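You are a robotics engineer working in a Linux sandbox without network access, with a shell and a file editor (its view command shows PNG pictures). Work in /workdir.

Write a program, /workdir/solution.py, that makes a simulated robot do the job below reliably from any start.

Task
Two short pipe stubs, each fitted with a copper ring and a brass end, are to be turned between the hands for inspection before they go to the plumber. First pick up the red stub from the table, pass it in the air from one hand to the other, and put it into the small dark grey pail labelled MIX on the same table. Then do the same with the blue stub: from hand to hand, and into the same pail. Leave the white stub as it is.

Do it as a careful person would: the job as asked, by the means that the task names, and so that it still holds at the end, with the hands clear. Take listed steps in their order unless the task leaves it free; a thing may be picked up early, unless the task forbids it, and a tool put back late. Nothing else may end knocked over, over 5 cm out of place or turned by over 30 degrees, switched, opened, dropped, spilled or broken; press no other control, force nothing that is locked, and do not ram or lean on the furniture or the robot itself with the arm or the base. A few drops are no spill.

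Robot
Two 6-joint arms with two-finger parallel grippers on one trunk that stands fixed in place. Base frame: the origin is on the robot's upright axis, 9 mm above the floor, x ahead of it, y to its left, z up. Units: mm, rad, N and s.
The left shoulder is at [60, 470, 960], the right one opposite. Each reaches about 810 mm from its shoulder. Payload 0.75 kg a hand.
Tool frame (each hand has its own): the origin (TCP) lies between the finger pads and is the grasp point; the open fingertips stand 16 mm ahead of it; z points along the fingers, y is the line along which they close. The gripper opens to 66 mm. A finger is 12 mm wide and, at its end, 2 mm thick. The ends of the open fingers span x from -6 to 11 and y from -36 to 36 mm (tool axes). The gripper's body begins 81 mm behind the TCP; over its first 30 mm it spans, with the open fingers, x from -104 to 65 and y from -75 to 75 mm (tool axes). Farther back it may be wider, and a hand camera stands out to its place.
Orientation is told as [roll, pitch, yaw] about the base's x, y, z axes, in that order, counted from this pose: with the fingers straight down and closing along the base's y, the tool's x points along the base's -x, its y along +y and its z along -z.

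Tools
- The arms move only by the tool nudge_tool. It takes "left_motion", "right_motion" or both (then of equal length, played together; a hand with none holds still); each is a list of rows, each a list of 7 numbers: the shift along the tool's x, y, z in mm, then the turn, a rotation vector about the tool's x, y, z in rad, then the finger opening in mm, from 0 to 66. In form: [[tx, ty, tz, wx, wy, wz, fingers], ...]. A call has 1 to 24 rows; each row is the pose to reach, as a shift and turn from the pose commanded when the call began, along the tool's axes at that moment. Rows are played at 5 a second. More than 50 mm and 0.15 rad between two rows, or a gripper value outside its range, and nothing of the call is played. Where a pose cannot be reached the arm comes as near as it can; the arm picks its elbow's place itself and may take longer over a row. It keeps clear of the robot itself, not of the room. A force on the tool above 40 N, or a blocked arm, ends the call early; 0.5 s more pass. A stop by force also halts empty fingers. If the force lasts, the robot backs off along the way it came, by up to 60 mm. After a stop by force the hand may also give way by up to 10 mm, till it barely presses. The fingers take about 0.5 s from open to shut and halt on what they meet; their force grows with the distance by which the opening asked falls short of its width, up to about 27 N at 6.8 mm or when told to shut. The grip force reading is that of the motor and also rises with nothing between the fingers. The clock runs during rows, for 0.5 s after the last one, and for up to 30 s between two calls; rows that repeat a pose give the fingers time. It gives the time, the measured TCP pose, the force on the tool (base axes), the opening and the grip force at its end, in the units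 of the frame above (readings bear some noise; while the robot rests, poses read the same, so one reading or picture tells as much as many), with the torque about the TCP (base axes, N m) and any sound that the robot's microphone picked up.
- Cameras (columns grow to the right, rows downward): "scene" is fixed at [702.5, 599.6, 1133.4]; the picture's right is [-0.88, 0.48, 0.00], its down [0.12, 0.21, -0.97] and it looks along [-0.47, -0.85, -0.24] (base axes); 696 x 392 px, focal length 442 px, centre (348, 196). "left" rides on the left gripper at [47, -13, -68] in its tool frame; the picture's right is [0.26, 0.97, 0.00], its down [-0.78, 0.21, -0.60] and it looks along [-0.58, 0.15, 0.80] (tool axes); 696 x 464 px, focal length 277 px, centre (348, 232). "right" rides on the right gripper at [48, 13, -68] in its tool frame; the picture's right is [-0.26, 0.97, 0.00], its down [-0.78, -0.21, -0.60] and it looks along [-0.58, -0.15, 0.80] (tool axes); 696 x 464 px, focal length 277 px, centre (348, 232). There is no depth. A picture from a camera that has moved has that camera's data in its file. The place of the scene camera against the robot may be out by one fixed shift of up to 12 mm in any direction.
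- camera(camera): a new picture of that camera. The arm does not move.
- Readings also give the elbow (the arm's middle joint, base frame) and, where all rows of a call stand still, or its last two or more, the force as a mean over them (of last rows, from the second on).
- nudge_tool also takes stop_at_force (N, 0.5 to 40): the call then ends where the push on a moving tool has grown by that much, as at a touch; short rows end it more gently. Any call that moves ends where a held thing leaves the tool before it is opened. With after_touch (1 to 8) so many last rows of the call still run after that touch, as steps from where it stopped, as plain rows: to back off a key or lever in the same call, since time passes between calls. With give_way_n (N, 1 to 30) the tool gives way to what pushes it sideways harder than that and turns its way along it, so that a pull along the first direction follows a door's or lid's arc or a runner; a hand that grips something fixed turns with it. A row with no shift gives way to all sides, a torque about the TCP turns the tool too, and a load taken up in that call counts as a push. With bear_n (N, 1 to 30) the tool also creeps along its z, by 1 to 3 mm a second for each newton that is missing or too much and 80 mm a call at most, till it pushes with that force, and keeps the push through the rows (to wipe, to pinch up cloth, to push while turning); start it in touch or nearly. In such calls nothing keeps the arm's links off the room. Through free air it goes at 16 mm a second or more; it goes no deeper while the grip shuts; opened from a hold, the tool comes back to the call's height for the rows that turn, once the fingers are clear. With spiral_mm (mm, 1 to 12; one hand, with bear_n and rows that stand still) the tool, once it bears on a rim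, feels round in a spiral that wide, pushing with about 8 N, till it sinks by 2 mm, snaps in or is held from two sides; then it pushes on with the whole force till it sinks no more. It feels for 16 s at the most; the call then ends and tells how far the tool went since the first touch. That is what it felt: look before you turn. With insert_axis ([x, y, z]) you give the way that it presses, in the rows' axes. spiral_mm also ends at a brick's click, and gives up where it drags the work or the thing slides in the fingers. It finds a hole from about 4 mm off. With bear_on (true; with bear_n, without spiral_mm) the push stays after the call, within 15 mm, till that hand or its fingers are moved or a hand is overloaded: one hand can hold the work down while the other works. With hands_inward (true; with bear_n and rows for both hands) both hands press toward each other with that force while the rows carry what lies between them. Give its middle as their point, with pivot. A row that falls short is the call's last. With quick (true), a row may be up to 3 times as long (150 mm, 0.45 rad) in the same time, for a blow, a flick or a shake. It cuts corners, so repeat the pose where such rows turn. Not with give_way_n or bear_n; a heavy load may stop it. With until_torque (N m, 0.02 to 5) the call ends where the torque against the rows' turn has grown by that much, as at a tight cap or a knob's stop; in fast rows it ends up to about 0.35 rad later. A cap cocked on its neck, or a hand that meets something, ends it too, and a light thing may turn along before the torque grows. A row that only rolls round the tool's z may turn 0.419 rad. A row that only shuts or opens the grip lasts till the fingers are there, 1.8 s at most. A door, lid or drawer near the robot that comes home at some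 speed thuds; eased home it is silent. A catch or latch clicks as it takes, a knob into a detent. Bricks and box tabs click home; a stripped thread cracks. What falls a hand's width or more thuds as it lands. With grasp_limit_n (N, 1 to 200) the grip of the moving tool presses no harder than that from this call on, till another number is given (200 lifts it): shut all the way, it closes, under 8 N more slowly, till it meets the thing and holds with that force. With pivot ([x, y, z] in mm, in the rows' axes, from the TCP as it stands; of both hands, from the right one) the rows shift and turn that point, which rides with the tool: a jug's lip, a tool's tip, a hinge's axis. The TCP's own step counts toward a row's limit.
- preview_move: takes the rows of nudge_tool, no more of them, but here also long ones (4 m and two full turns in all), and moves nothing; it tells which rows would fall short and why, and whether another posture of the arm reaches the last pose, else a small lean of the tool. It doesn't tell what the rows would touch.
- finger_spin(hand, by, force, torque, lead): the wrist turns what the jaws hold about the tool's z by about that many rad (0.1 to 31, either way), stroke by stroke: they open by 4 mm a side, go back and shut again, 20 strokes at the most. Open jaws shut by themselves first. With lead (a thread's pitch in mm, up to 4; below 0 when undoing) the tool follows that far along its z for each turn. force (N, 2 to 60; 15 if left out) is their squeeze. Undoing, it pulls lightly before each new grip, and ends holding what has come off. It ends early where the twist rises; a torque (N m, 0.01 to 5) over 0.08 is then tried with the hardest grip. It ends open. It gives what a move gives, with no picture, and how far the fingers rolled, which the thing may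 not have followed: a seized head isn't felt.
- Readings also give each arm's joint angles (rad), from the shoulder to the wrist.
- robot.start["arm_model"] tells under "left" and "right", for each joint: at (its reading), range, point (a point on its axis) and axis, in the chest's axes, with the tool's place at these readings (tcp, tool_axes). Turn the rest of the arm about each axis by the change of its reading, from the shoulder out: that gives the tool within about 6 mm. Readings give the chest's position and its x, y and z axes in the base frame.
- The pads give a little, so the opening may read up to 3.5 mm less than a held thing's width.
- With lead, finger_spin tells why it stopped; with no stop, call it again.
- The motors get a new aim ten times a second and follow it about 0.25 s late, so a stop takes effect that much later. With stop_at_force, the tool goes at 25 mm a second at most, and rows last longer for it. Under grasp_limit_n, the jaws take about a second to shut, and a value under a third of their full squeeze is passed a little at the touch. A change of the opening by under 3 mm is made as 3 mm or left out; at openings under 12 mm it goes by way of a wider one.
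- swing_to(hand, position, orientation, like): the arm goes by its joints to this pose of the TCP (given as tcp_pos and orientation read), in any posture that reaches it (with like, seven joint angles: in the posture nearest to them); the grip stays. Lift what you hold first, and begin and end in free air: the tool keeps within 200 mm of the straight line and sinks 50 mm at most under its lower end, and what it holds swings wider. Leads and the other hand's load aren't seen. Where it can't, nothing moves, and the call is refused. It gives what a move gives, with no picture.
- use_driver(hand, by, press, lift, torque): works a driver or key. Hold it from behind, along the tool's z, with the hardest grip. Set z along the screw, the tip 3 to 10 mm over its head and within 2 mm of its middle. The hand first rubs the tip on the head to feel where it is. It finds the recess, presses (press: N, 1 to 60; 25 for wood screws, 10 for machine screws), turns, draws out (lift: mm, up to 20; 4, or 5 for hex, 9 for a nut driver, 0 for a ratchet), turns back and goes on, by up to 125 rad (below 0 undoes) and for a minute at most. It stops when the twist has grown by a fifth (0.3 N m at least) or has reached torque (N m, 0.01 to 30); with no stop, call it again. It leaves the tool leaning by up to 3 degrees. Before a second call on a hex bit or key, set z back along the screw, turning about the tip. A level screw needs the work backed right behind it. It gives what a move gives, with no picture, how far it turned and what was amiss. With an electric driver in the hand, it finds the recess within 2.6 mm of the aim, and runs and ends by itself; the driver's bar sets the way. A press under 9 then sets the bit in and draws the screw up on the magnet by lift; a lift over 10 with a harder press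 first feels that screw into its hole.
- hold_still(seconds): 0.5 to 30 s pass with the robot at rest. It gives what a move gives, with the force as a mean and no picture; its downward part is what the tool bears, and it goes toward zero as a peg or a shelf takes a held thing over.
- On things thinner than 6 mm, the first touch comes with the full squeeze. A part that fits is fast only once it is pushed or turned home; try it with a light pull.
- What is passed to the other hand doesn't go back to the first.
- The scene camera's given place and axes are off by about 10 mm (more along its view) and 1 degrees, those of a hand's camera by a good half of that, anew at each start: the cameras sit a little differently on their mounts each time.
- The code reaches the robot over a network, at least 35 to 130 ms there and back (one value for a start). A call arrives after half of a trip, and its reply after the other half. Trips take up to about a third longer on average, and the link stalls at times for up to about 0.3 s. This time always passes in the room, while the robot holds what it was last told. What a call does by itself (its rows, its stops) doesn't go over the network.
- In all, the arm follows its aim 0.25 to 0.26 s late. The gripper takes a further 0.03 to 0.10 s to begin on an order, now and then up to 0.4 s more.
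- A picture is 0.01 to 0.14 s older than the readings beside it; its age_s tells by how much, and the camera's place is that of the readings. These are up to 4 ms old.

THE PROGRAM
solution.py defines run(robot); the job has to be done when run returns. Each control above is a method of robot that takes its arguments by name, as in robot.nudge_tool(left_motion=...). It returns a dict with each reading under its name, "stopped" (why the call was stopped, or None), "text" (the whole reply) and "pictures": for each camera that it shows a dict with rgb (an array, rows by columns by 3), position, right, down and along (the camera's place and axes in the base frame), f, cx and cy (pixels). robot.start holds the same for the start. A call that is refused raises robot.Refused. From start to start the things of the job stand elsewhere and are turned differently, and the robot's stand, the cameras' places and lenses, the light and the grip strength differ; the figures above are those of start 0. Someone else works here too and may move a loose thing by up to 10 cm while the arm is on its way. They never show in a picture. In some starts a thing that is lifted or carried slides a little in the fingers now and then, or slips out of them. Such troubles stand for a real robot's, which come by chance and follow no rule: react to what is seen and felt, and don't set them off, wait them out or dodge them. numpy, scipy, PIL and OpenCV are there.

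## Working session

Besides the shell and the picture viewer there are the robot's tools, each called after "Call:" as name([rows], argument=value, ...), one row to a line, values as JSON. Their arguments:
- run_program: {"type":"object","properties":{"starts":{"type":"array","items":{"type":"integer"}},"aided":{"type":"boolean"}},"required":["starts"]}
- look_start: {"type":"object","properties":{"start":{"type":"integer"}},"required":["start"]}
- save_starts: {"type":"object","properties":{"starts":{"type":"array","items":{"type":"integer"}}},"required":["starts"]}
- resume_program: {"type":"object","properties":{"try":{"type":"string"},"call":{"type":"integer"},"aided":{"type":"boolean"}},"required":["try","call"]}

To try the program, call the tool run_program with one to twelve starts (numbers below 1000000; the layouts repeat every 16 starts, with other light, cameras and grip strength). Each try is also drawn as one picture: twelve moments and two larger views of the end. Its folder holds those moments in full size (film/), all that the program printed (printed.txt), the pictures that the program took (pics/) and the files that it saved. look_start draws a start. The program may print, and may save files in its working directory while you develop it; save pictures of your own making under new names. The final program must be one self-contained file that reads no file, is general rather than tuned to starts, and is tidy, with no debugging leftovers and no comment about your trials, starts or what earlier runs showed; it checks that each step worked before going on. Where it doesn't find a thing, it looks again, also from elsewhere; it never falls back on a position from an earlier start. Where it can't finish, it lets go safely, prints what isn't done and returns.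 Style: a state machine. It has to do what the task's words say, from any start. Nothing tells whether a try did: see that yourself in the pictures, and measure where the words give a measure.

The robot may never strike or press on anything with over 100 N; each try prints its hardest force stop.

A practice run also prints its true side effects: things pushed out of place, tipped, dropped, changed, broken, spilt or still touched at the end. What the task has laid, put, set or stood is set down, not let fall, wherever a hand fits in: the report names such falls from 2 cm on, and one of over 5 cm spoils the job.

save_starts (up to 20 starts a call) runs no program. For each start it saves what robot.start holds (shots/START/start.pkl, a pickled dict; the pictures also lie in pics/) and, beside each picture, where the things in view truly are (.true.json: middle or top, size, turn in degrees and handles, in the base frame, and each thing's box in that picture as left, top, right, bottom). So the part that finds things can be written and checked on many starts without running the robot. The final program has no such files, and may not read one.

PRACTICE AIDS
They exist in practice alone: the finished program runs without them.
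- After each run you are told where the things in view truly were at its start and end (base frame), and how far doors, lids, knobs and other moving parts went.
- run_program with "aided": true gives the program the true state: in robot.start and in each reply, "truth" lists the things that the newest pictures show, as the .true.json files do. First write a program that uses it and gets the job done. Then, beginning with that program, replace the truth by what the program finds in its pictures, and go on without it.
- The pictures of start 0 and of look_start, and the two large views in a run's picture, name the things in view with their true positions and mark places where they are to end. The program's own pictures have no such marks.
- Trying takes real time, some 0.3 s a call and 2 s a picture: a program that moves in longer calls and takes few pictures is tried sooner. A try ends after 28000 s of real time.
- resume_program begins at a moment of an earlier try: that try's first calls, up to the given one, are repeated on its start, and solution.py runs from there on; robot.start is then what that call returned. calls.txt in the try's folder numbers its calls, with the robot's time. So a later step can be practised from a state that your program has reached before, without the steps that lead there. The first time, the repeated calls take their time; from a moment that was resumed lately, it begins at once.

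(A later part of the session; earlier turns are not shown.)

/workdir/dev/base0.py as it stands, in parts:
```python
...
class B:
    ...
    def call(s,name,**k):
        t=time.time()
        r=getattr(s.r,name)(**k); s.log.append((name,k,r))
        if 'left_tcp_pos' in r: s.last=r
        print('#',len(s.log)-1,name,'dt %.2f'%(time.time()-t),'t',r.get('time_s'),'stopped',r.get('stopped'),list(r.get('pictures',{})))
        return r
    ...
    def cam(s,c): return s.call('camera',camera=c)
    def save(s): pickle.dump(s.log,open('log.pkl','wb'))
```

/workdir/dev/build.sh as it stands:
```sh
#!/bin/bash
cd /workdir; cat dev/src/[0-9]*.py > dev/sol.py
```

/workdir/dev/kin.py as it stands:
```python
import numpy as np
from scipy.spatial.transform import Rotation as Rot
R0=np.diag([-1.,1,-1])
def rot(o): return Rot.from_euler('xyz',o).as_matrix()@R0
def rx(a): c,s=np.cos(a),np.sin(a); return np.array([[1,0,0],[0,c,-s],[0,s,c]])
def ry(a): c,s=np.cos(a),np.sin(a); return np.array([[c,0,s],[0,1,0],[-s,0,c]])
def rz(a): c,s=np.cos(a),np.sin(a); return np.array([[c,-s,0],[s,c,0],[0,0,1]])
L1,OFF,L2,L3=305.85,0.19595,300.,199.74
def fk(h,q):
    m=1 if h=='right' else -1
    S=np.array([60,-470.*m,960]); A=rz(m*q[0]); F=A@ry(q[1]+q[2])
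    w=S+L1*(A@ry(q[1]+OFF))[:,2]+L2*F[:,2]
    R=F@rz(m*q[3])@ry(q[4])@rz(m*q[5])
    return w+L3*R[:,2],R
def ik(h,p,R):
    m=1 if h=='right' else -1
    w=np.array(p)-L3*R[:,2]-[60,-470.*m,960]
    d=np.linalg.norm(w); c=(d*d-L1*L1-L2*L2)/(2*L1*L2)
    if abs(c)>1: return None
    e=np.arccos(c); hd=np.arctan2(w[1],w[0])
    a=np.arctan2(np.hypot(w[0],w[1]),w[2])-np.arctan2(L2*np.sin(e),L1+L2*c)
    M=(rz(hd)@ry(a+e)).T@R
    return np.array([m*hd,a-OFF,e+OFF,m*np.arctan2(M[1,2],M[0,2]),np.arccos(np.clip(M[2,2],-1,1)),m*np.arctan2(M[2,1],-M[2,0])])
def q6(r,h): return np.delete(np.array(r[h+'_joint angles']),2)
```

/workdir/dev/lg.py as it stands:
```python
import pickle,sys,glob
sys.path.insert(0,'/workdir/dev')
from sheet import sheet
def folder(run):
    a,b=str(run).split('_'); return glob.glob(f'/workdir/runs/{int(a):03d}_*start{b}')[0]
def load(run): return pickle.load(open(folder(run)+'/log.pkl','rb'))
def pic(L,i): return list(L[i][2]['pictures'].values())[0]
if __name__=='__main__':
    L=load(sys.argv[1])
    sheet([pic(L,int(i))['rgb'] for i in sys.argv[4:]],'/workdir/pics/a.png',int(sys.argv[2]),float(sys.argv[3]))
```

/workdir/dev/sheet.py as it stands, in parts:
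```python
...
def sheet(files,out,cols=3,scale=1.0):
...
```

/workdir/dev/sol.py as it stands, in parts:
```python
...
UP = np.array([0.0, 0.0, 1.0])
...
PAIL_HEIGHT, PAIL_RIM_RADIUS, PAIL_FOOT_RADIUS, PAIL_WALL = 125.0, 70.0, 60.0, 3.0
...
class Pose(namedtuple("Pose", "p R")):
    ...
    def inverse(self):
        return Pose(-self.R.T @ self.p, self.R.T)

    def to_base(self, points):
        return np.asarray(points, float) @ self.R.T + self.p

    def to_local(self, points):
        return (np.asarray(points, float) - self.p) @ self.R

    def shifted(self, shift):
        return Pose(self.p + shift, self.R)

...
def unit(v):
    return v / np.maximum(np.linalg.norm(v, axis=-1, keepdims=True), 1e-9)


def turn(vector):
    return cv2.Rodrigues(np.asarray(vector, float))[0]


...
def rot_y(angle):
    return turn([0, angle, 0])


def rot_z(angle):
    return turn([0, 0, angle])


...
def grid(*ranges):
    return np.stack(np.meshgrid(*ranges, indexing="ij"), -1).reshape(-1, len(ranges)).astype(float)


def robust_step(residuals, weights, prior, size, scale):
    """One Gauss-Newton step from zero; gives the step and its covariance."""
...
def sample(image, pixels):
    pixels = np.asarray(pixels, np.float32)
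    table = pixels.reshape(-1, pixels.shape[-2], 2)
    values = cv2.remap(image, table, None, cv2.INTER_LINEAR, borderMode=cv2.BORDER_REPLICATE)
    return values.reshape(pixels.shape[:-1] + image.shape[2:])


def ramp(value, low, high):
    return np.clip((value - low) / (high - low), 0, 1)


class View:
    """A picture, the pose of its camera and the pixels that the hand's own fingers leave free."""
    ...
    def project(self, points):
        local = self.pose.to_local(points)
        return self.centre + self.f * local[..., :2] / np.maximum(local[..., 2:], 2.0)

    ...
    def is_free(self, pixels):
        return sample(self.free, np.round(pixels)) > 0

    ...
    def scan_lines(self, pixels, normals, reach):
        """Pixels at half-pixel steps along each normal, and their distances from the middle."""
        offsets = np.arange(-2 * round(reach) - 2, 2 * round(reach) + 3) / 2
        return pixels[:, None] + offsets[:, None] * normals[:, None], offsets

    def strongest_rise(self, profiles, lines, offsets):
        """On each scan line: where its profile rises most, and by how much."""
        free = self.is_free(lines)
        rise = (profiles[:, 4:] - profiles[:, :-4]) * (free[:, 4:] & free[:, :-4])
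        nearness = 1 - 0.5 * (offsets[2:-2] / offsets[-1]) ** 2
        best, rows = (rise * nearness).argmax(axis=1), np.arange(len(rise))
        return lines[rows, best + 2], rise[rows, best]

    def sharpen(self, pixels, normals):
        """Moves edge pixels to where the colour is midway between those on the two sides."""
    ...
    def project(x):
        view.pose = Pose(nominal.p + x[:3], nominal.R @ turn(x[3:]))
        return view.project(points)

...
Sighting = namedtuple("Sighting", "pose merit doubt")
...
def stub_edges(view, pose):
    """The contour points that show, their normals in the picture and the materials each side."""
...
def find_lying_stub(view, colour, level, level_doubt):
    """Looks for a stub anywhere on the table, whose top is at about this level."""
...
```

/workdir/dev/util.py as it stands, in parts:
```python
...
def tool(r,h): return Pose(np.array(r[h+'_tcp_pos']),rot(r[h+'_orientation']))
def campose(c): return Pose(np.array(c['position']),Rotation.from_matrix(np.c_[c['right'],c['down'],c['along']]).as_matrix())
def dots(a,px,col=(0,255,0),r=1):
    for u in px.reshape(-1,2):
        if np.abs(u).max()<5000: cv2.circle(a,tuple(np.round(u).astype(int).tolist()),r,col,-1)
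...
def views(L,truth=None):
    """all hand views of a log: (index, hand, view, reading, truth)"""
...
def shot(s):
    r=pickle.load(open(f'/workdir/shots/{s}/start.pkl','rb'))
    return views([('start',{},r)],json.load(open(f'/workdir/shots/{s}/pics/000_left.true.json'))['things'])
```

View /workdir/pics/a.png

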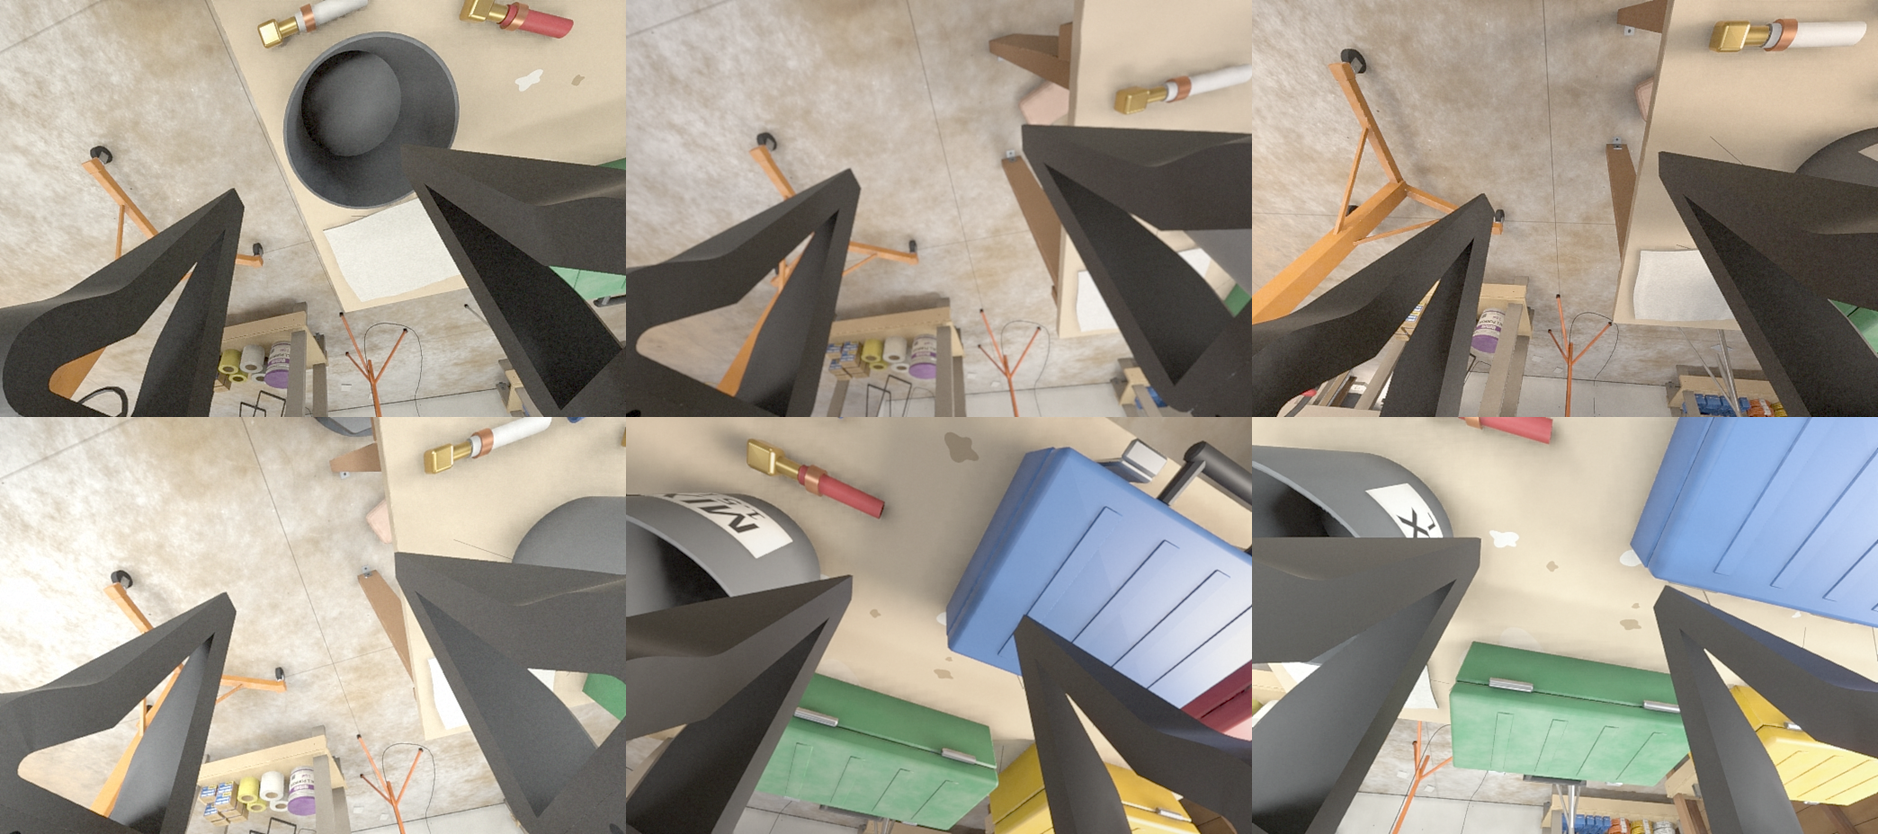

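```bash
cd /workdir && cat > dev/src/35_pail.py <<'E'
# ---------------------------------------------------------------- finding the pail

def pail_contours(eye):
    """Outline and rim line of the pail as points and tangents, in its frame (origin at its foot)."""
    facing, distance = np.arctan2(eye[1], eye[0]), max(np.hypot(eye[0], eye[1]), 1e-6)
    flare = (PAIL_RIM_RADIUS - PAIL_FOOT_RADIUS) / PAIL_HEIGHT
    spread = np.arccos(min((PAIL_FOOT_RADIUS + flare * eye[2]) / distance, 1.0))
    around = np.linspace(-np.pi, np.pi, 72, endpoint=False)

    def arc(angles, radius, z):
        c, s = np.cos(facing + angles), np.sin(facing + angles)
        return np.column_stack([radius * c, radius * s, z + 0 * c]), np.column_stack([s, -c, 0 * c])

    parts = [arc(around[np.abs(around) >= spread], PAIL_RIM_RADIUS, PAIL_HEIGHT),
             arc(around[np.abs(around) < spread], PAIL_FOOT_RADIUS, 0.0)]
    for side in (-1, 1) if spread > 0 else ():
        foot = arc(np.array([side * spread]), PAIL_FOOT_RADIUS, 0.0)[0]
        wall = arc(np.array([side * spread]), PAIL_RIM_RADIUS, PAIL_HEIGHT)[0] - foot
        parts.append((foot + np.linspace(0.1, 0.9, 8)[:, None] * wall,
                      np.tile(-side * unit(wall), (8, 1))))
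    outline = tuple(np.vstack(column) for column in zip(*parts))
    return outline, arc(around[np.abs(around) < spread - 0.3],
                        PAIL_RIM_RADIUS - PAIL_WALL / 2, PAIL_HEIGHT)


def unlike_pail(view):
    """Low on the pail's dark neutral grey, high on the table even where that is shaded."""
    warmth = np.clip(view.chroma.sum(axis=2) + 0.4, 0, 0.5)
    return (np.log(view.value + 30) + warmth * ramp(view.value, 25, 60)).astype(np.float32)


def pail_outline(view, pose):
    points, tangents = pail_contours(pose.to_local(view.pose.p))[0]
    return points, view.normals(pose.to_base(points), tangents @ pose.R.T)


def pail_merits(view, contrast, pose, shifts, gap_mm):
    """For the pail shifted by each of the shifts: how well its outline and its grey show."""
    points, normals = pail_outline(view, pose)
    middle = pose.to_base([0, 0, 0.6 * PAIL_HEIGHT])
    gap = max(2.0, gap_mm * view.f / max(view.pose.to_local(middle)[2], 80))
    pixels = view.project(pose.to_base(points) + shifts[:, None])
    inside, outside = pixels - gap * normals, pixels + gap * normals
    free = view.is_free(inside) & view.is_free(outside)
    edge = ramp(sample(contrast, outside) - sample(contrast, inside), 0.1, 0.45)
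    centres = view.project(middle + shifts)[:, None]
    body = np.concatenate([centres + k * (pixels[:, ::2] - centres) for k in (0.3, 0.6, 0.8)], 1)
    grey = (sample(view.value, body) < 150) & (np.abs(sample(view.chroma, body).sum(-1) + 0.4) < 0.3)
    body_free = view.is_free(body)
    return ((edge * free).sum(axis=1) / np.maximum(free.sum(axis=1), 0.35 * len(points))
            * ramp((grey & body_free).sum(axis=1) / (body_free.sum(axis=1) + 1), 0.3, 0.65))


def refine_pail(view, contrast, pose, belief):
    def moved(d):
        lean = turn([d[3], d[4], 0]) @ pose.R
        return Pose(pose.p + d[:3] + PAIL_HEIGHT * (pose.R[:, 2] - lean[:, 2]), lean)

    def residuals(d):
        return ((view.project(moved(d).to_base(points)) - found) * normals).sum(axis=1)

    light = np.log(view.value + 30)
    covariance = None
    for reach_mm in (16, 12, 8, 6, 4, 3, 2, 2):
        scale = view.f / max(view.pose.to_local(pose.to_base(PAIL_HEIGHT * UP))[2], 80)
        reach = max(3.0, reach_mm * scale)
        points, normals = pail_outline(view, pose)
        lines, offsets = view.scan_lines(view.project(pose.to_base(points)), normals, reach)
        found, rise = view.strongest_rise(sample(contrast, lines), lines, offsets)
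        found, weights = view.sharpen(found, normals), ramp(rise, 0.08, 0.25)
        rim, tangents = pail_contours(pose.to_local(view.pose.p))[1]
        if len(rim) and reach_mm <= 6:
            across = view.normals(pose.to_base(rim), tangents @ pose.R.T)
            lines = view.scan_lines(view.project(pose.to_base(rim)), across, reach)[0]
            gap = (1.0 + 0.7 * PAIL_WALL * scale) * across[:, None]
            ridge = sample(light, lines) - np.maximum(sample(light, lines - gap),
                                                      sample(light, lines + gap))
            ridge = np.maximum(ridge, 0) * view.is_free(lines)
            crest = (ridge >= 0.7 * ridge.max(axis=1, keepdims=True))[..., None]
            points, normals = np.vstack([points, rim]), np.vstack([normals, across])
            found = np.vstack([found, (lines * crest).sum(axis=1) / crest.sum(axis=1)])
            weights = np.r_[weights, 0.5 * ramp(ridge.max(axis=1), 0.03, 0.1)]
        step, covariance = robust_step(residuals, weights * (3 / reach) ** 2,
                                       lambda d: belief(moved(d)), 5, 0.7 * reach)
        pose = moved(step)
    merit = pail_merits(view, contrast, pose, np.zeros((1, 3)), 2.0)[0]
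    return Sighting(pose, float(merit), float(np.sqrt(np.linalg.eigvalsh(covariance[:3, :3])[-1])))


def find_pail(view, around, span, level_doubt, lean_doubt):
    """Looks for the pail within span of a point on the table's top."""
    contrast = unlike_pail(view)
    near = grid(np.arange(-24, 25, 8), np.arange(-24, 25, 8), [0])
    tiles = 56 * np.arange(-round(span / 56), round(span / 56) + 1)
    guesses = []
    for tile in around + grid(tiles, tiles, [0]):
        merits = pail_merits(view, contrast, Pose(tile, np.eye(3)), near, 8.0)
        guesses.append((merits.max(), tile + near[merits.argmax()]))

    def belief(pose):
        return np.r_[(pose.p[2] - around[2]) / level_doubt, pose.R[:2, 2] / lean_doubt,
                     (pose.p - around)[:2] / 300]

    fits = [refine_pail(view, contrast, Pose(foot, np.eye(3)), belief)
            for merit, foot in sorted(guesses, key=lambda guess: -guess[0])[:3] if merit > 0.3]
    best = max(fits, key=lambda fit: fit.merit - 0.02 * fit.doubt, default=None)
    return best if best and best.merit > 0.6 else None


E
dev/build.sh
cat dev/base0.py dev/kin.py > solution.py; cat >> solution.py <<'E'
def run(robot):
    b=B(robot); rng=np.random.default_rng(2)
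    H=('left','right')
    cmd={h:(b.pose(h)[0],R0) for h in H}
    def goq(qs,w=66):
        rows={}
        q0={h:ik(h,*cmd[h]) for h in qs}
        n=max(int(np.ceil(max(np.abs(qs[h]-q0[h]).sum()/.14,np.linalg.norm(fk(h,qs[h])[0]-cmd[h][0])/30,1))) for h in qs)
        for k0 in range(0,n,24):
            for h in qs:
                p0,Ra=cmd[h]; rr=[]
                for i in range(k0,min(n,k0+24)):
                    p,R=fk(h,q0[h]+(qs[h]-q0[h])*(i+1)/n)
                    rr.append([*map(float,Ra.T@(p-p0)),*map(float,Rot.from_matrix(Ra.T@R).as_rotvec()),w])
                rows[h+'_motion']=rr; cmd[h]=(p,R)
            r=b.call('nudge_tool',**rows)
    try:
        park={'left':ik('left',[330,330,1060],R0),'right':ik('right',[330,-330,1060],R0)}
        for h in H:
            goq(park); k=0
            for yaw in np.linspace(-1.8,1.8,12):
                while True:
                    m=1 if h=='right' else -1
                    R=rz(m*.9)@ry(-rng.uniform(0,.7))@rx(rng.uniform(-.3,.3))@rz(yaw)@R0
                    t=np.array([400,10,770.])-R@np.array([rng.uniform(-70,-20),0,rng.uniform(200,330)])
                    q=ik(h,t,R)
                    if q is not None and t[2]>960 and q[2]>.5 and q[4]>.4: break
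                goq({h:q}); b.cam(h)
    finally:
        b.save()
E
sed -i "s/^        print('#',len/        0 and print('#',len/" solution.py
cat > dev/t3.py <<'E'
from util import *
ims=[]
for s in range(16):
  for i,h,v,r,T in shot(s):
    t=[t for t in T if 'pail' in t['name']][0]; t0=time.time()
    f=find_pail(v,np.array([450,0,760.]),220,20,.06)
    a=v.raw.copy()
    if f:
        print(s,h,f.pose.to_base([0,0,62.5])-t['centre'],np.degrees(f.pose.R[:2,2]),'%.2f %.1f'%(f.merit,f.doubt),'%.2f'%(time.time()-t0))
        o,rim=pail_contours(f.pose.to_local(v.pose.p)); c=v.project(f.pose.to_base([0,0,70])).astype(int)
        x0,y0=max(c[0]-87,0),max(c[1]-80,0); a=cv2.resize((255*(a[y0:y0+154,x0:x0+174]/255.)**.6).astype('u1'),None,fx=3,fy=3,interpolation=cv2.INTER_CUBIC)
        dots(a,(v.project(f.pose.to_base(np.vstack([o[0],rim[0]])))-[x0,y0]+.5)*3-.5)
        if h=='right': ims.append(a)
    else: print(s,h,None)
sheet([ims[i] for i in (2,5,13)],'/workdir/pics/a.png',3,.9)
E
python3 dev/t3.py
```

```text
0 right [ 8.  10.7 18.6] [-3.2  0.2] 0.97 0.8 0.08
0 left None
1 right [-25.4   6.5  -0.9] [ 3.7 -1. ] 1.00 1.1 0.07
1 left [ 8.3 -4.  11.3] [-2.4 -1.7] 0.76 9.8 0.07
2 right [ -3.  -26.7   0.2] [1.3 3.1] 1.00 0.8 0.07
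2 left [-8.1 -1.7  5.9] [-0.4 -0.2] 0.78 5.4 0.07
3 right [-11.4 -14.6   2.6] [ 1.1 -0.2] 0.93 0.8 0.07
3 left [  2.4  38.4 -14.2] [-0.9 -5.7] 0.94 5.9 0.07
4 right [ -9.1 -12.9   0.5] [1.3 1.4] 0.98 1.1 0.07
4 left [-15.1  12.1   1.4] [2.1 0.2] 0.65 4.8 0.07
5 right [ -6.  -12.4   1.1] [1.6 1.7] 0.99 0.7 0.07
5 left None
6 right [ 3.2 -1.7  8.6] [-1.1  1.5] 0.99 0.9 0.07
6 left None
7 right [  0.6 -12.    3.1] [-0.6  1.7] 0.98 1.7 0.07
7 left None
8 right [ 22.5 -20.6  11.5] [-2.9  3.2] 0.88 1.4 0.07
8 left [ 4.4 16.3  7. ] [-1.2 -1.3] 0.93 2.6 0.07
9 right [-10.1 -15.4  -1.8] [ 3.9 -2.4] 0.82 1.4 0.07
9 left None
10 right [-16.9  16.    8.2] [ 0.6 -1.1] 1.00 1.7 0.07
10 left None
11 right [  9.6 -20.7   7.2] [-2.   5.1] 0.95 1.0 0.07
11 left [-6.6  0.9 -1.4] [-1.3 -2.6] 0.86 7.0 0.07
12 right [ 24.7 -23.   12.3] [-5.6  5.3] 1.00 1.4 0.08
12 left [-12.1  14.1  12.2] [0.5 1.5] 0.62 9.1 0.08
13 right [-7.  16.4  5.8] [ 0.2 -1.2] 1.00 0.8 0.06
13 left None
14 right [ -4.9 -13.7  10.8] [-0.5  0.3] 1.00 1.0 0.07
14 left None
15 right [ -4.1 -17.4   1.2] [0.7 2.2] 1.00 1.3 0.07
15 left [-20.1  -4.5  22.6] [1.7 4.6] 0.94 7.8 0.07
```

View /workdir/pics/a.png

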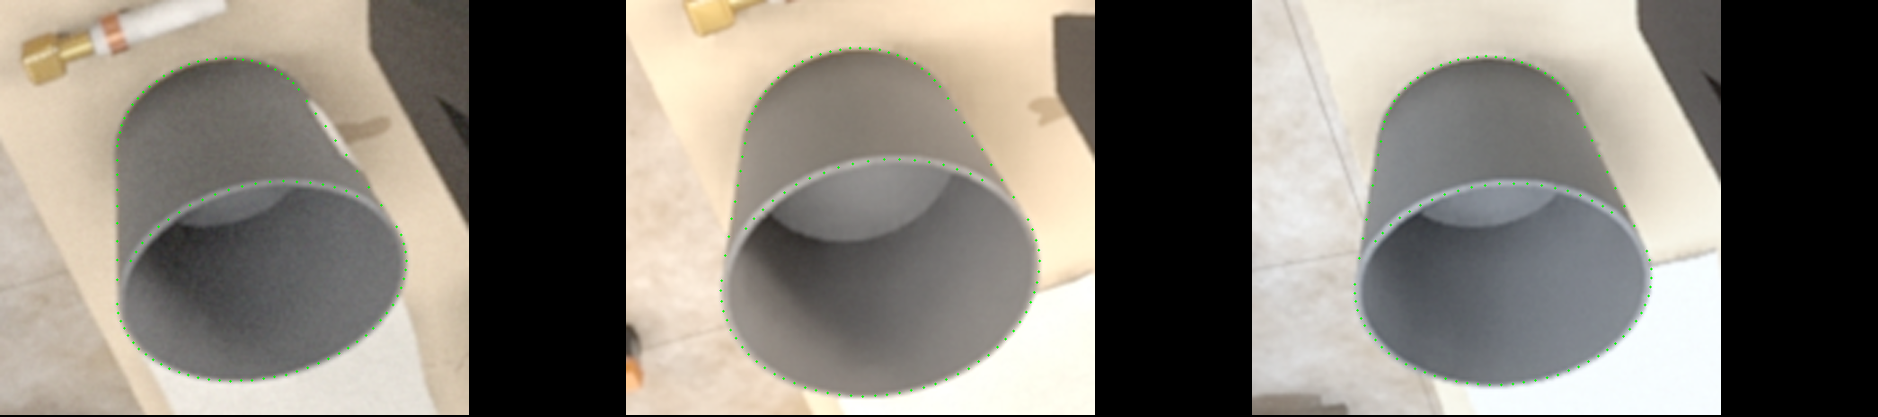

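Call:
run_program(starts=[0,3,11], aided=true)

```text
start 0: the program ran to its end; ended at 108 s after 54 calls; force stops 1, the hardest at 40 N; side effects: none; picture: runs/004_start0/film.png
truly, at the start (base frame, mm): pipe stub with ring middle [443.0, 114.0, 761.0], turned -115.0 degrees; mixing pail middle [487.0, -67.0, 814.0], turned -86.0 degrees; pipe stub with ring middle [359.0, 59.0, 761.0], turned -87.0 degrees; socket case right catch middle [301.0, 314.0, 808.0], turned to 0.0 degrees (shut 0.0, open 80.0); pipe stub with ring middle [387.0, -90.0, 761.0], turned -87.0 degrees; socket case lid middle [388.0, 397.0, 824.0], turned to -0.0 degrees (shut 0.0, open 100.0); socket case middle [389.0, 397.0, 781.0], turned -87.0 degrees; socket case left catch middle [292.0, 470.0, 808.0], turned to 0.0 degrees (shut 0.0, open 80.0)
truly, at the end (base frame, mm): pipe stub with ring middle [443.0, 114.0, 761.0], turned -115.0 degrees; mixing pail middle [487.0, -67.0, 814.0], turned -86.0 degrees; pipe stub with ring middle [359.0, 59.0, 761.0], turned -87.0 degrees; pipe stub with ring middle [387.0, -90.0, 761.0], turned -87.0 degrees; socket case lid middle [388.0, 397.0, 824.0], turned to -0.0 degrees (shut 0.0, open 100.0); socket case right catch middle [301.0, 314.0, 808.0], turned to 0.0 degrees (shut 0.0, open 80.0); large wrench socket middle [367.0, 346.0, 770.0], turned -85.0 degrees; socket case middle [389.0, 397.0, 781.0], turned -87.0 degrees
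truly, parts that move: socket case right catch turns from 0 (shut) to 80 (open) degrees: 0 at the start, 0 to 0 on the way, 0 at the end; socket case lid turns from 0 (shut) to 100 (open) degrees: -0 at the start, -0 to -0 on the way, -0 at the end; socket case left catch turns from 0 (shut) to 80 (open) degrees: 0 at the start, 0 to 0 on the way, 0 at the end; marking case lid turns from 0 (shut) to 100 (open) degrees: -0 at the start, -0 to -0 on the way, -0 at the end; bit case right catch turns from 0 (shut) to 80 (open) degrees: 0 at the start, 0 to 0 on the way, 0 at the end

start 3: the program ran to its end; ended at 115 s after 54 calls; force stops 0; side effects: none; picture: runs/004_start3/film.png
truly, at the start (base frame, mm): pipe stub with ring middle [419.0, 63.0, 776.0], turned 113.0 degrees; mixing pail middle [506.0, -86.0, 829.0], turned 17.0 degrees; pipe stub with ring middle [364.0, 45.0, 776.0], turned -84.0 degrees; socket case right catch middle [296.0, 298.0, 823.0], turned to 0.0 degrees (shut 0.0, open 80.0); pipe stub with ring middle [398.0, -103.0, 776.0], turned -84.0 degrees; socket case lid middle [379.0, 384.0, 839.0], turned to -0.0 degrees (shut 0.0, open 100.0); socket case middle [381.0, 384.0, 796.0], turned -84.0 degrees; socket case left catch middle [281.0, 453.0, 823.0], turned to 0.0 degrees (shut 0.0, open 80.0)
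truly, at the end (base frame, mm): pipe stub with ring middle [419.0, 63.0, 776.0], turned 113.0 degrees; mixing pail middle [506.0, -86.0, 829.0], turned 17.0 degrees; pipe stub with ring middle [364.0, 45.0, 776.0], turned -84.0 degrees; socket case lid middle [379.0, 384.0, 839.0], turned to -0.0 degrees (shut 0.0, open 100.0); socket case right catch middle [296.0, 298.0, 823.0], turned to 0.0 degrees (shut 0.0, open 80.0); pipe stub with ring middle [398.0, -103.0, 776.0], turned -84.0 degrees; socket case left catch middle [281.0, 453.0, 823.0], turned to 0.0 degrees (shut 0.0, open 80.0); socket case middle [381.0, 384.0, 796.0], turned -84.0 degrees; bit case lid middle [347.0, 712.0, 839.0], turned to -0.0 degrees (shut 0.0, open 100.0)
truly, parts that move: socket case right catch turns from 0 (shut) to 80 (open) degrees: 0 at the start, 0 to 0 on the way, 0 at the end; socket case lid turns from 0 (shut) to 100 (open) degrees: -0 at the start, -0 to -0 on the way, -0 at the end; socket case left catch turns from 0 (shut) to 80 (open) degrees: 0 at the start, 0 to 0 on the way, 0 at the end; bit case lid turns from 0 (shut) to 100 (open) degrees: -0 at the start, -0 to -0 on the way, -0 at the end; marking case lid turns from 0 (shut) to 100 (open) degrees: -0 at the start, -0 to -0 on the way, -0 at the end; bit case right catch turns from 0 (shut) to 80 (open) degrees: 0 at the start, 0 to 0 on the way, 0 at the end

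start 11: the program ran to its end; ended at 116 s after 54 calls; force stops 0; side effects: none; picture: runs/004_start11/film.png
truly, at the start (base frame, mm): pipe stub with ring middle [375.0, 38.0, 773.0], turned 89.0 degrees; mixing pail middle [508.0, -27.0, 825.0], turned -91.0 degrees; pipe stub with ring middle [330.0, 21.0, 773.0], turned -90.0 degrees; socket case right catch middle [285.0, 279.0, 819.0], turned to 0.0 degrees (shut 0.0, open 80.0); pipe stub with ring middle [351.0, -128.0, 773.0], turned -90.0 degrees; socket case lid middle [376.0, 358.0, 835.0], turned to -0.0 degrees (shut 0.0, open 100.0); socket case middle [378.0, 358.0, 793.0], turned -90.0 degrees; socket case left catch middle [284.0, 435.0, 819.0], turned to 0.0 degrees (shut 0.0, open 80.0)
truly, at the end (base frame, mm): pipe stub with ring middle [375.0, 38.0, 773.0], turned 89.0 degrees; mixing pail middle [508.0, -27.0, 825.0], turned -91.0 degrees; pipe stub with ring middle [330.0, 21.0, 773.0], turned -90.0 degrees; socket case lid middle [376.0, 358.0, 835.0], turned to -0.0 degrees (shut 0.0, open 100.0); socket case right catch middle [285.0, 279.0, 819.0], turned to 0.0 degrees (shut 0.0, open 80.0); pipe stub with ring middle [351.0, -128.0, 773.0], turned -90.0 degrees; socket case left catch middle [284.0, 435.0, 819.0], turned to 0.0 degrees (shut 0.0, open 80.0); socket case middle [378.0, 358.0, 793.0], turned -90.0 degrees; bit case lid middle [375.0, 688.0, 835.0], turned to -0.0 degrees (shut 0.0, open 100.0)
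truly, parts that move: socket case right catch turns from 0 (shut) to 80 (open) degrees: 0 at the start, 0 to 0 on the way, 0 at the end; socket case lid turns from 0 (shut) to 100 (open) degrees: -0 at the start, -0 to -0 on the way, -0 at the end; socket case left catch turns from 0 (shut) to 80 (open) degrees: 0 at the start, 0 to 0 on the way, 0 at the end; bit case right catch turns from 0 (shut) to 80 (open) degrees: 0 at the start, 0 to 0 on the way, 0 at the end; bit case lid turns from 0 (shut) to 100 (open) degrees: -0 at the start, -0 to -0 on the way, -0 at the end; marking case lid turns from 0 (shut) to 100 (open) degrees: -0 at the start, -0 to -0 on the way, -0 at the end; marking case left catch turns from 0 (shut) to 80 (open) degrees: 0 at the start, 0 to 0 on the way, 0 at the end
```

```bash
cd /workdir && cat > dev/t4.py <<'E'
from util import *
import kin
from scipy.optimize import least_squares
D={}
for s in (0,3,11):
  L=load(f'4_{s}')
  for i,(n,k,r) in enumerate(L):
    if r['stopped']: print(i,r['stopped'],list(k),[r[x] for x in ('left_tcp_pos','left_ft_force','left_joint angles','right_tcp_pos','right_ft_force','right_joint angles')]); print([l for l in r['text'].split('\n') if not l.startswith(('left_','right_','chest'))])
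  T0=json.load(open(f'/workdir/shots/{s}/pics/000_left.true.json'))['things']
  ST=[t for t in T0 if 'stub' in t['name']]; P=[t for t in T0 if 'pail' in t['name']][0]; lev=P['foot_top_z'][0]
  for i,h,v,r,T in views(L):
    X=[];U=[];N=[];dep=[]
    for col,t in zip(('red','blue','white'),ST):
        f=find_lying_stub(v,col,760,25)
        tp=Pose(np.zeros(3),rot_z(np.radians(t['yaw']+180))@rot_y(.03)); tp=tp.shifted(t['centre']-tp.to_base([45.5,0,0]))
        if f and f.doubt<7 and np.linalg.norm(f.pose.p-tp.p)<70 and f.pose.R[:,0]@tp.R[:,0]>.9:
            p,n,_,_=stub_edges(v,f.pose); X.append(tp.to_base(p)); U.append(v.project(f.pose.to_base(p))); N.append(n)
            dep.append(np.linalg.norm(f.pose.to_base([45,0,0])-v.pose.p)/np.linalg.norm(t['centre']-v.pose.p))
    f=find_pail(v,np.array([450,0,760.]),220,25,.08)
    if f and f.doubt<4:
        p,n=pail_outline(v,f.pose); y=np.radians(P['yaw']); X.append(p+[*P['centre'][:2],lev]); U.append(v.project(f.pose.to_base(p))); N.append(n)
    if len(X)<3: continue
    D.setdefault((s,h),[]).append((i,kin.q6(r,h),tool(r,h),v.mount,np.vstack(X),np.vstack(U),np.vstack(N),len(X)))
pickle.dump(D,open('/workdir/dev/err.pkl','wb'))
E
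python3 dev/t4.py; cat > dev/t5.py <<'E'
from util import *
import kin
from scipy.optimize import least_squares
D=pickle.load(open('/workdir/dev/err.pkl','rb'))
def res(T,m,X,U,N):
    l=(T@m).to_local(X); return ((l[:,:2]/l[:,2:]*277.3+[347.5,231.5]-U)*N).sum(1)
for (s,h),V in D.items():
    print('==',s,h)
    if s==3:
      for i,q,T,m,X,U,N,n in V:
        o=least_squares(lambda x:res(Pose(T.p+x[:3],turn(x[3:])@T.R),m,X,U,N),np.zeros(6),x_scale=[1,1,1,.003,.003,.003])
        print(i,n,q,'dp',o.x[:3],'base',np.degrees(o.x[3:]),'tool',np.degrees(T.R.T@o.x[3:]),'%.2f'%o.fun.std())
    def jo(q,T,d):
        a=Pose(*kin.fk(h,q)); b=Pose(*kin.fk(h,q+d)); return T@(a.inverse()@b)
    models={'joint':(6,lambda q,T,x:jo(q,T,x)),'tool':(6,lambda q,T,x:T@Pose(x[3:]*57.3,turn(x[:3]))),'toolrot+baseshift':(6,lambda q,T,x:Pose(T.p+x[3:]*57.3,T.R@turn(x[:3]))),
      'joint+toolrot':(9,lambda q,T,x:jo(q,T,x[:6])@Pose(np.zeros(3),turn(x[6:]))),'joint+tool':(12,lambda q,T,x:jo(q,T,x[:6])@Pose(x[9:]*57.3,turn(x[6:9])))}
    for name,(n,f) in models.items():
        o=least_squares(lambda x:np.concatenate([res(f(q,T,x),m,X,U,N) for i,q,T,m,X,U,N,_ in V]+[x*30]),np.zeros(n))
        print('%20s'%name,np.degrees(o.x),'%.2f'%o.fun.std())
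E
python3 dev/t5.py
```

```text
34 stopped in row 4 (right hand): the force on the tool passed its limit at 40 N (the readings are from after the stop); the commanded pose is now the measured one ['right_motion'] [[330.6, 330.0, 1054.7], [2.1, -1.8, 0.3], [0.475, -0.164, 0.0, 1.772, 0.003, 1.559, 0.476], [321.2, 29.7, 969.1], [-12.5, -31.5, -9.5], [1.157, 0.787, 0.0, 0.667, -0.195, 1.634, 1.677]]
['time_s: 72.0', "right joints allow a turn about the tool's z of: [1.222, -4.712]", 'stops so far: 1, the hardest at 40 N', 'stopped in row 4 (right hand): the force on the tool passed its limit at 40 N (the readings are from after the stop); the commanded pose is now the measured one']
== 0 right
               joint [-1.9 -0.2 -0.   3.3  2.2 -0.9] 1.69
                tool [ 1.2  0.4  4.  10.5  3.2  8.8] 10.69
   toolrot+baseshift [ -0.6   2.4   1.4  -1.1 -15.5  -5.6] 6.02
       joint+toolrot [-1.8 -0.3  0.1  3.2  2.  -0.4  0.   0.3 -0.4] 1.58
          joint+tool [-1.8 -0.8  0.5  3.2  1.9 -0.4  0.2 -0.  -0.4  0.9  0.6  3.5] 1.51
== 0 left
               joint [-0.5  0.7 -0.9 -0.3  2.7 -7.3] 1.55
                tool [ -2.8   2.8   5.5  -7.3 -10.9   7.9] 10.13
   toolrot+baseshift [ 0.   0.2  7.4 -1.9 19.7 -2.7] 4.17
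       joint+toolrot [-0.5  0.7 -1.  -0.3  2.8 -3.7 -0.1  0.2  3.7] 1.36
          joint+tool [-0.4 -0.2 -0.1 -0.4  2.4 -3.7  0.3 -0.2  3.7  1.5  1.8  5.1] 1.27
== 3 right
0 3 [1.  0.2 1.2 0.  1.7 1. ] dp [-3.2 -1.6 -2.8] base [ 0.5 -1.5  3.5] tool [-0.5 -1.5 -3.5] 0.96
31 4 [0.9 0.2 1.5 0.2 0.9 1.7] dp [1.2 0.1 1.6] base [ 0.3 -1.6  3.7] tool [-0.5  0.6 -4. ] 1.15
33 4 [ 1.2  0.8  0.6 -0.2  1.7  1.7] dp [-2.3  3.5  1.4] base [-0.5 -1.   3.3] tool [-0.8 -0.8 -3.3] 1.00
35 4 [1.  0.2 1.4 0.  1.3 1.2] dp [-0.3 -0.7 -0.1] base [-0.1 -1.8  3.7] tool [-0.6 -0.6 -4. ] 0.92
37 4 [ 1.  -0.   1.9 -0.   0.7  0.9] dp [-2.5 -0.5 -1.2] base [-0.3 -2.5  4. ] tool [-0.8 -0.7 -4.6] 0.93
39 4 [ 1.3  0.4  1.2 -0.3  1.4  0.9] dp [-1.3  2.1  2. ] base [-0.8 -0.8  3.6] tool [-0.1 -0.9 -3.7] 1.00
41 4 [ 1.1  0.3  1.5 -0.2  1.1  0.5] dp [-1.2 -0.2  0.6] base [-0.6 -1.4  4.1] tool [ 0.2 -0.9 -4.3] 1.18
43 4 [ 0.8  0.2  1.4  0.1  1.3 -0.3] dp [-0.5 -1.5 -3.1] base [-0.4 -2.   4. ] tool [ 0.7 -0.4 -4.4] 1.21
45 3 [ 1.3  0.1  1.8 -0.6  0.9  0.3] dp [ 6.2 -2.5  8.5] base [-1.5  0.2  4.9] tool [-1.5 -0.9 -4.8] 0.85
48 4 [ 1.   0.8  0.5 -0.2  1.8 -0.7] dp [14.3  0.   3.5] base [-1.   2.5  3.7] tool [-2.4  0.  -4. ] 1.36
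50 3 [ 0.7  0.3  1.4  0.2  1.2 -1.4] dp [ -2.8 -22.8   8.2] base [ 2.3 -1.3  1.7] tool [ 1.8 -1.7 -2. ] 5.32
52 3 [ 1.  -0.   1.9 -0.2  0.8 -1.3] dp [ 1.6 -0.8 -1. ] base [-0.8 -1.8  3.5] tool [ 0.7 -0.2 -3.9] 0.32
54 3 [ 1.3 -0.   2.  -0.8  0.8 -0.8] dp [ 1.3 -0.3  2.8] base [-1.1 -1.4  3.4] tool [ 1.2 -0.5 -3.6] 0.34
               joint [ 0.2 -0.6  0.9 -0.8 -1.  -3. ] 5.05
                tool [ 1.3 -1.1 -3.6  7.3  6.7 -8.3] 5.08
   toolrot+baseshift [-0.5  0.7 -3.2  3.5 -0.6  6.1] 5.04
       joint+toolrot [ 0.5 -0.9  1.1 -1.3 -1.2 -1.3 -0.5  1.  -1.3] 4.16
          joint+tool [  0.4   1.5  -1.   -1.3  -0.4  -1.3   0.2  -0.   -1.3   4.6   3.2 -11.1] 3.67
== 3 left
0 3 [1.  0.2 1.2 0.  1.7 1. ] dp [-4.2 -8.1  2.9] base [-4.7  0.2 -0.8] tool [4.7 0.2 0.9] 0.28
4 4 [ 0.8  0.5  1.1  0.1  1.4 -1.9] dp [ -2.6 -12.3   5.4] base [-2.3 -1.8 -0.6] tool [-2.7  0.5  0.9] 1.28
6 4 [ 0.9  0.2  1.7 -0.2  0.8 -1.3] dp [-8.7 -8.6  2. ] base [-4.1 -1.4 -0.7] tool [-3.8 -2.  -0.4] 1.07
8 4 [ 0.9  0.4  1.3 -0.1  1.3 -1.1] dp [-8.9 -7.4 -0.8] base [-4.5 -1.6 -0.9] tool [-3.4 -3.4  0.2] 1.06
10 4 [ 1.   0.2  1.5 -0.1  1.2 -0.7] dp [-10.8  -5.6  -3.1] base [-5.  -1.9 -1.1] tool [-2.5 -4.9  0.1] 0.80
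12 4 [ 0.9  0.2  1.3 -0.   1.4 -0.5] dp [-10.9  -1.9  -6.2] base [-5.8 -2.4 -1.2] tool [-1.2 -6.2  0.7] 0.85
14 4 [ 1.2  0.3  1.3 -0.3  1.4  0.2] dp [-12.4  -7.8  -0.5] base [-4.2 -0.2 -1.9] tool [ 2.2 -4.   0.5] 0.84
16 4 [0.7 0.5 0.9 0.2 1.8 0. ] dp [-7.7 -2.2 -2.2] base [-5.1 -2.4 -0. ] tool [ 2.2 -5.1  1.2] 0.82
19 4 [ 1.3  0.1  1.8 -0.5  0.9  1.1] dp [-15.4  -8.8   0.6] base [-4.1  0.3 -1.8] tool [ 4.3 -1.1 -0.2] 0.76
21 4 [ 1.1  0.1  1.6 -0.1  1.   1. ] dp [-9.7 -7.4  3.4] base [-4.7 -0.9 -1. ] tool [ 4.8 -1.2 -0.2] 0.89
23 4 [ 1.2 -0.1  2.1 -0.4  0.6  1.7] dp [-13.1  -8.5   4.3] base [-4.4 -0.5 -1.3] tool [ 4.5  0.9 -0.5] 0.87
25 4 [1.  0.1 1.8 0.1 0.7 1.4] dp [-5.2 -6.4  4.9] base [-4.5 -1.8  0.1] tool [ 4.8  0.7 -0.3] 1.06
27 4 [ 1.4 -0.   1.9 -0.6  1.   2.7] dp [-18.5  -9.8  -0.6] base [-3.3  0.4 -2.1] tool [ 1.6  3.6 -0.1] 0.91
               joint [ 0.8 -0.8  1.1  1.3 -3.7 -0.3] 2.19
                tool [  3.6   1.9   3.   -5.8  10.1 -27.4] 14.96
   toolrot+baseshift [  0.3   0.5  -0.   -2.4 -28.4   5.4] 6.39
       joint+toolrot [ 0.7 -1.4  1.8  1.2 -4.1  0.   0.6  0.2 -0. ] 1.46
          joint+tool [ 0.7 -0.5  0.9  1.2 -3.7  0.1  0.2  0.2 -0.1  0.8 -2.  -4.3] 1.39
== 11 right
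               joint [-0.8 -0.9  0.9  4.3 -2.3  1. ] 1.85
                tool [-3.8  0.1  1.1  4.2 -3.3 -2. ] 13.25
   toolrot+baseshift [-0.9  0.6  2.8 -9.8 18.4  1.3] 7.54
       joint+toolrot [-0.8 -1.1  1.1  4.1 -2.4  0.5 -0.1  0.2  0.5] 1.78
          joint+tool [-0.8  0.6 -0.5  4.2 -1.7  0.5 -0.4 -0.3  0.5  2.7 -1.4 -8.4] 1.45
== 11 left
               joint [ 0.4  0.3  0.   0.4 -0.9  3.6] 5.62
                tool [ 0.4  1.3 -2.6 -4.8  0.5 -3.5] 7.43
   toolrot+baseshift [-0.3  0.2 -3.4 -2.4 -9.2 -2.5] 5.64
       joint+toolrot [ 0.4  0.4 -0.2  0.4 -0.7  1.8 -0.3  0.1 -1.8] 5.55
          joint+tool [ 0.4  1.7 -1.4  0.5 -0.2  1.8 -0.5  0.5 -1.8 -1.5 -0.7 -6.8] 5.52
```

```bash
cd /workdir && python3 - <<'E'
import sys; sys.path.insert(0,'/workdir/dev')
from util import *
L=load('2_0')
for i in (38,41,14):
    r=L[i][2]; print([l for l in r['text'].split('\n') if not l.startswith(('left_','right_','chest'))],[k for k in r if not k.startswith(('left_','right_','chest'))])
ims=[]
for s in (7,12,8):
    c=pickle.load(open(f'/workdir/shots/{s}/start.pkl','rb'))['pictures']['scene']; v=View(c,campose(c)); a=(255*(c['rgb']/255.)**.6).astype('u1')
    for x,z,col in ((170,833,(0,255,0)),(200,833,(255,0,0)),(200,793,(255,255,0))):
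        dots(a,v.project(grid([x],np.arange(-600,601,20),[z])),col)
    ims.append(a)
sheet(ims,'pics/a.png',3,.9)
E
```

```text
['time_s: 30.6', 'right hand out of reach, approached as far as the arm can: row 8 (row 8: the arm is stretched; short by 7.0 mm and 0.0 rad)', "right joints allow a turn about the tool's z of: [2.269, -3.665]"] ['stopped', 'text', 'time_s', 'right hand out of reach, approached as far as the arm can', "right joints allow a turn about the tool's z of", 'truth', 'pictures']
['time_s: 31.6', 'right hand out of reach, approached as far as the arm can: row 1 (row 1: the arm is stretched; short by 24.0 mm and 0.0 rad)', "right joints allow a turn about the tool's z of: [2.269, -3.665]"] ['stopped', 'text', 'time_s', 'right hand out of reach, approached as far as the arm can', "right joints allow a turn about the tool's z of", 'truth', 'pictures']
['time_s: 8.4', "left joints allow a turn about the tool's z of: [3.84, -2.094]"] ['stopped', 'text', 'time_s', "left joints allow a turn about the tool's z of", 'truth', 'pictures']
```

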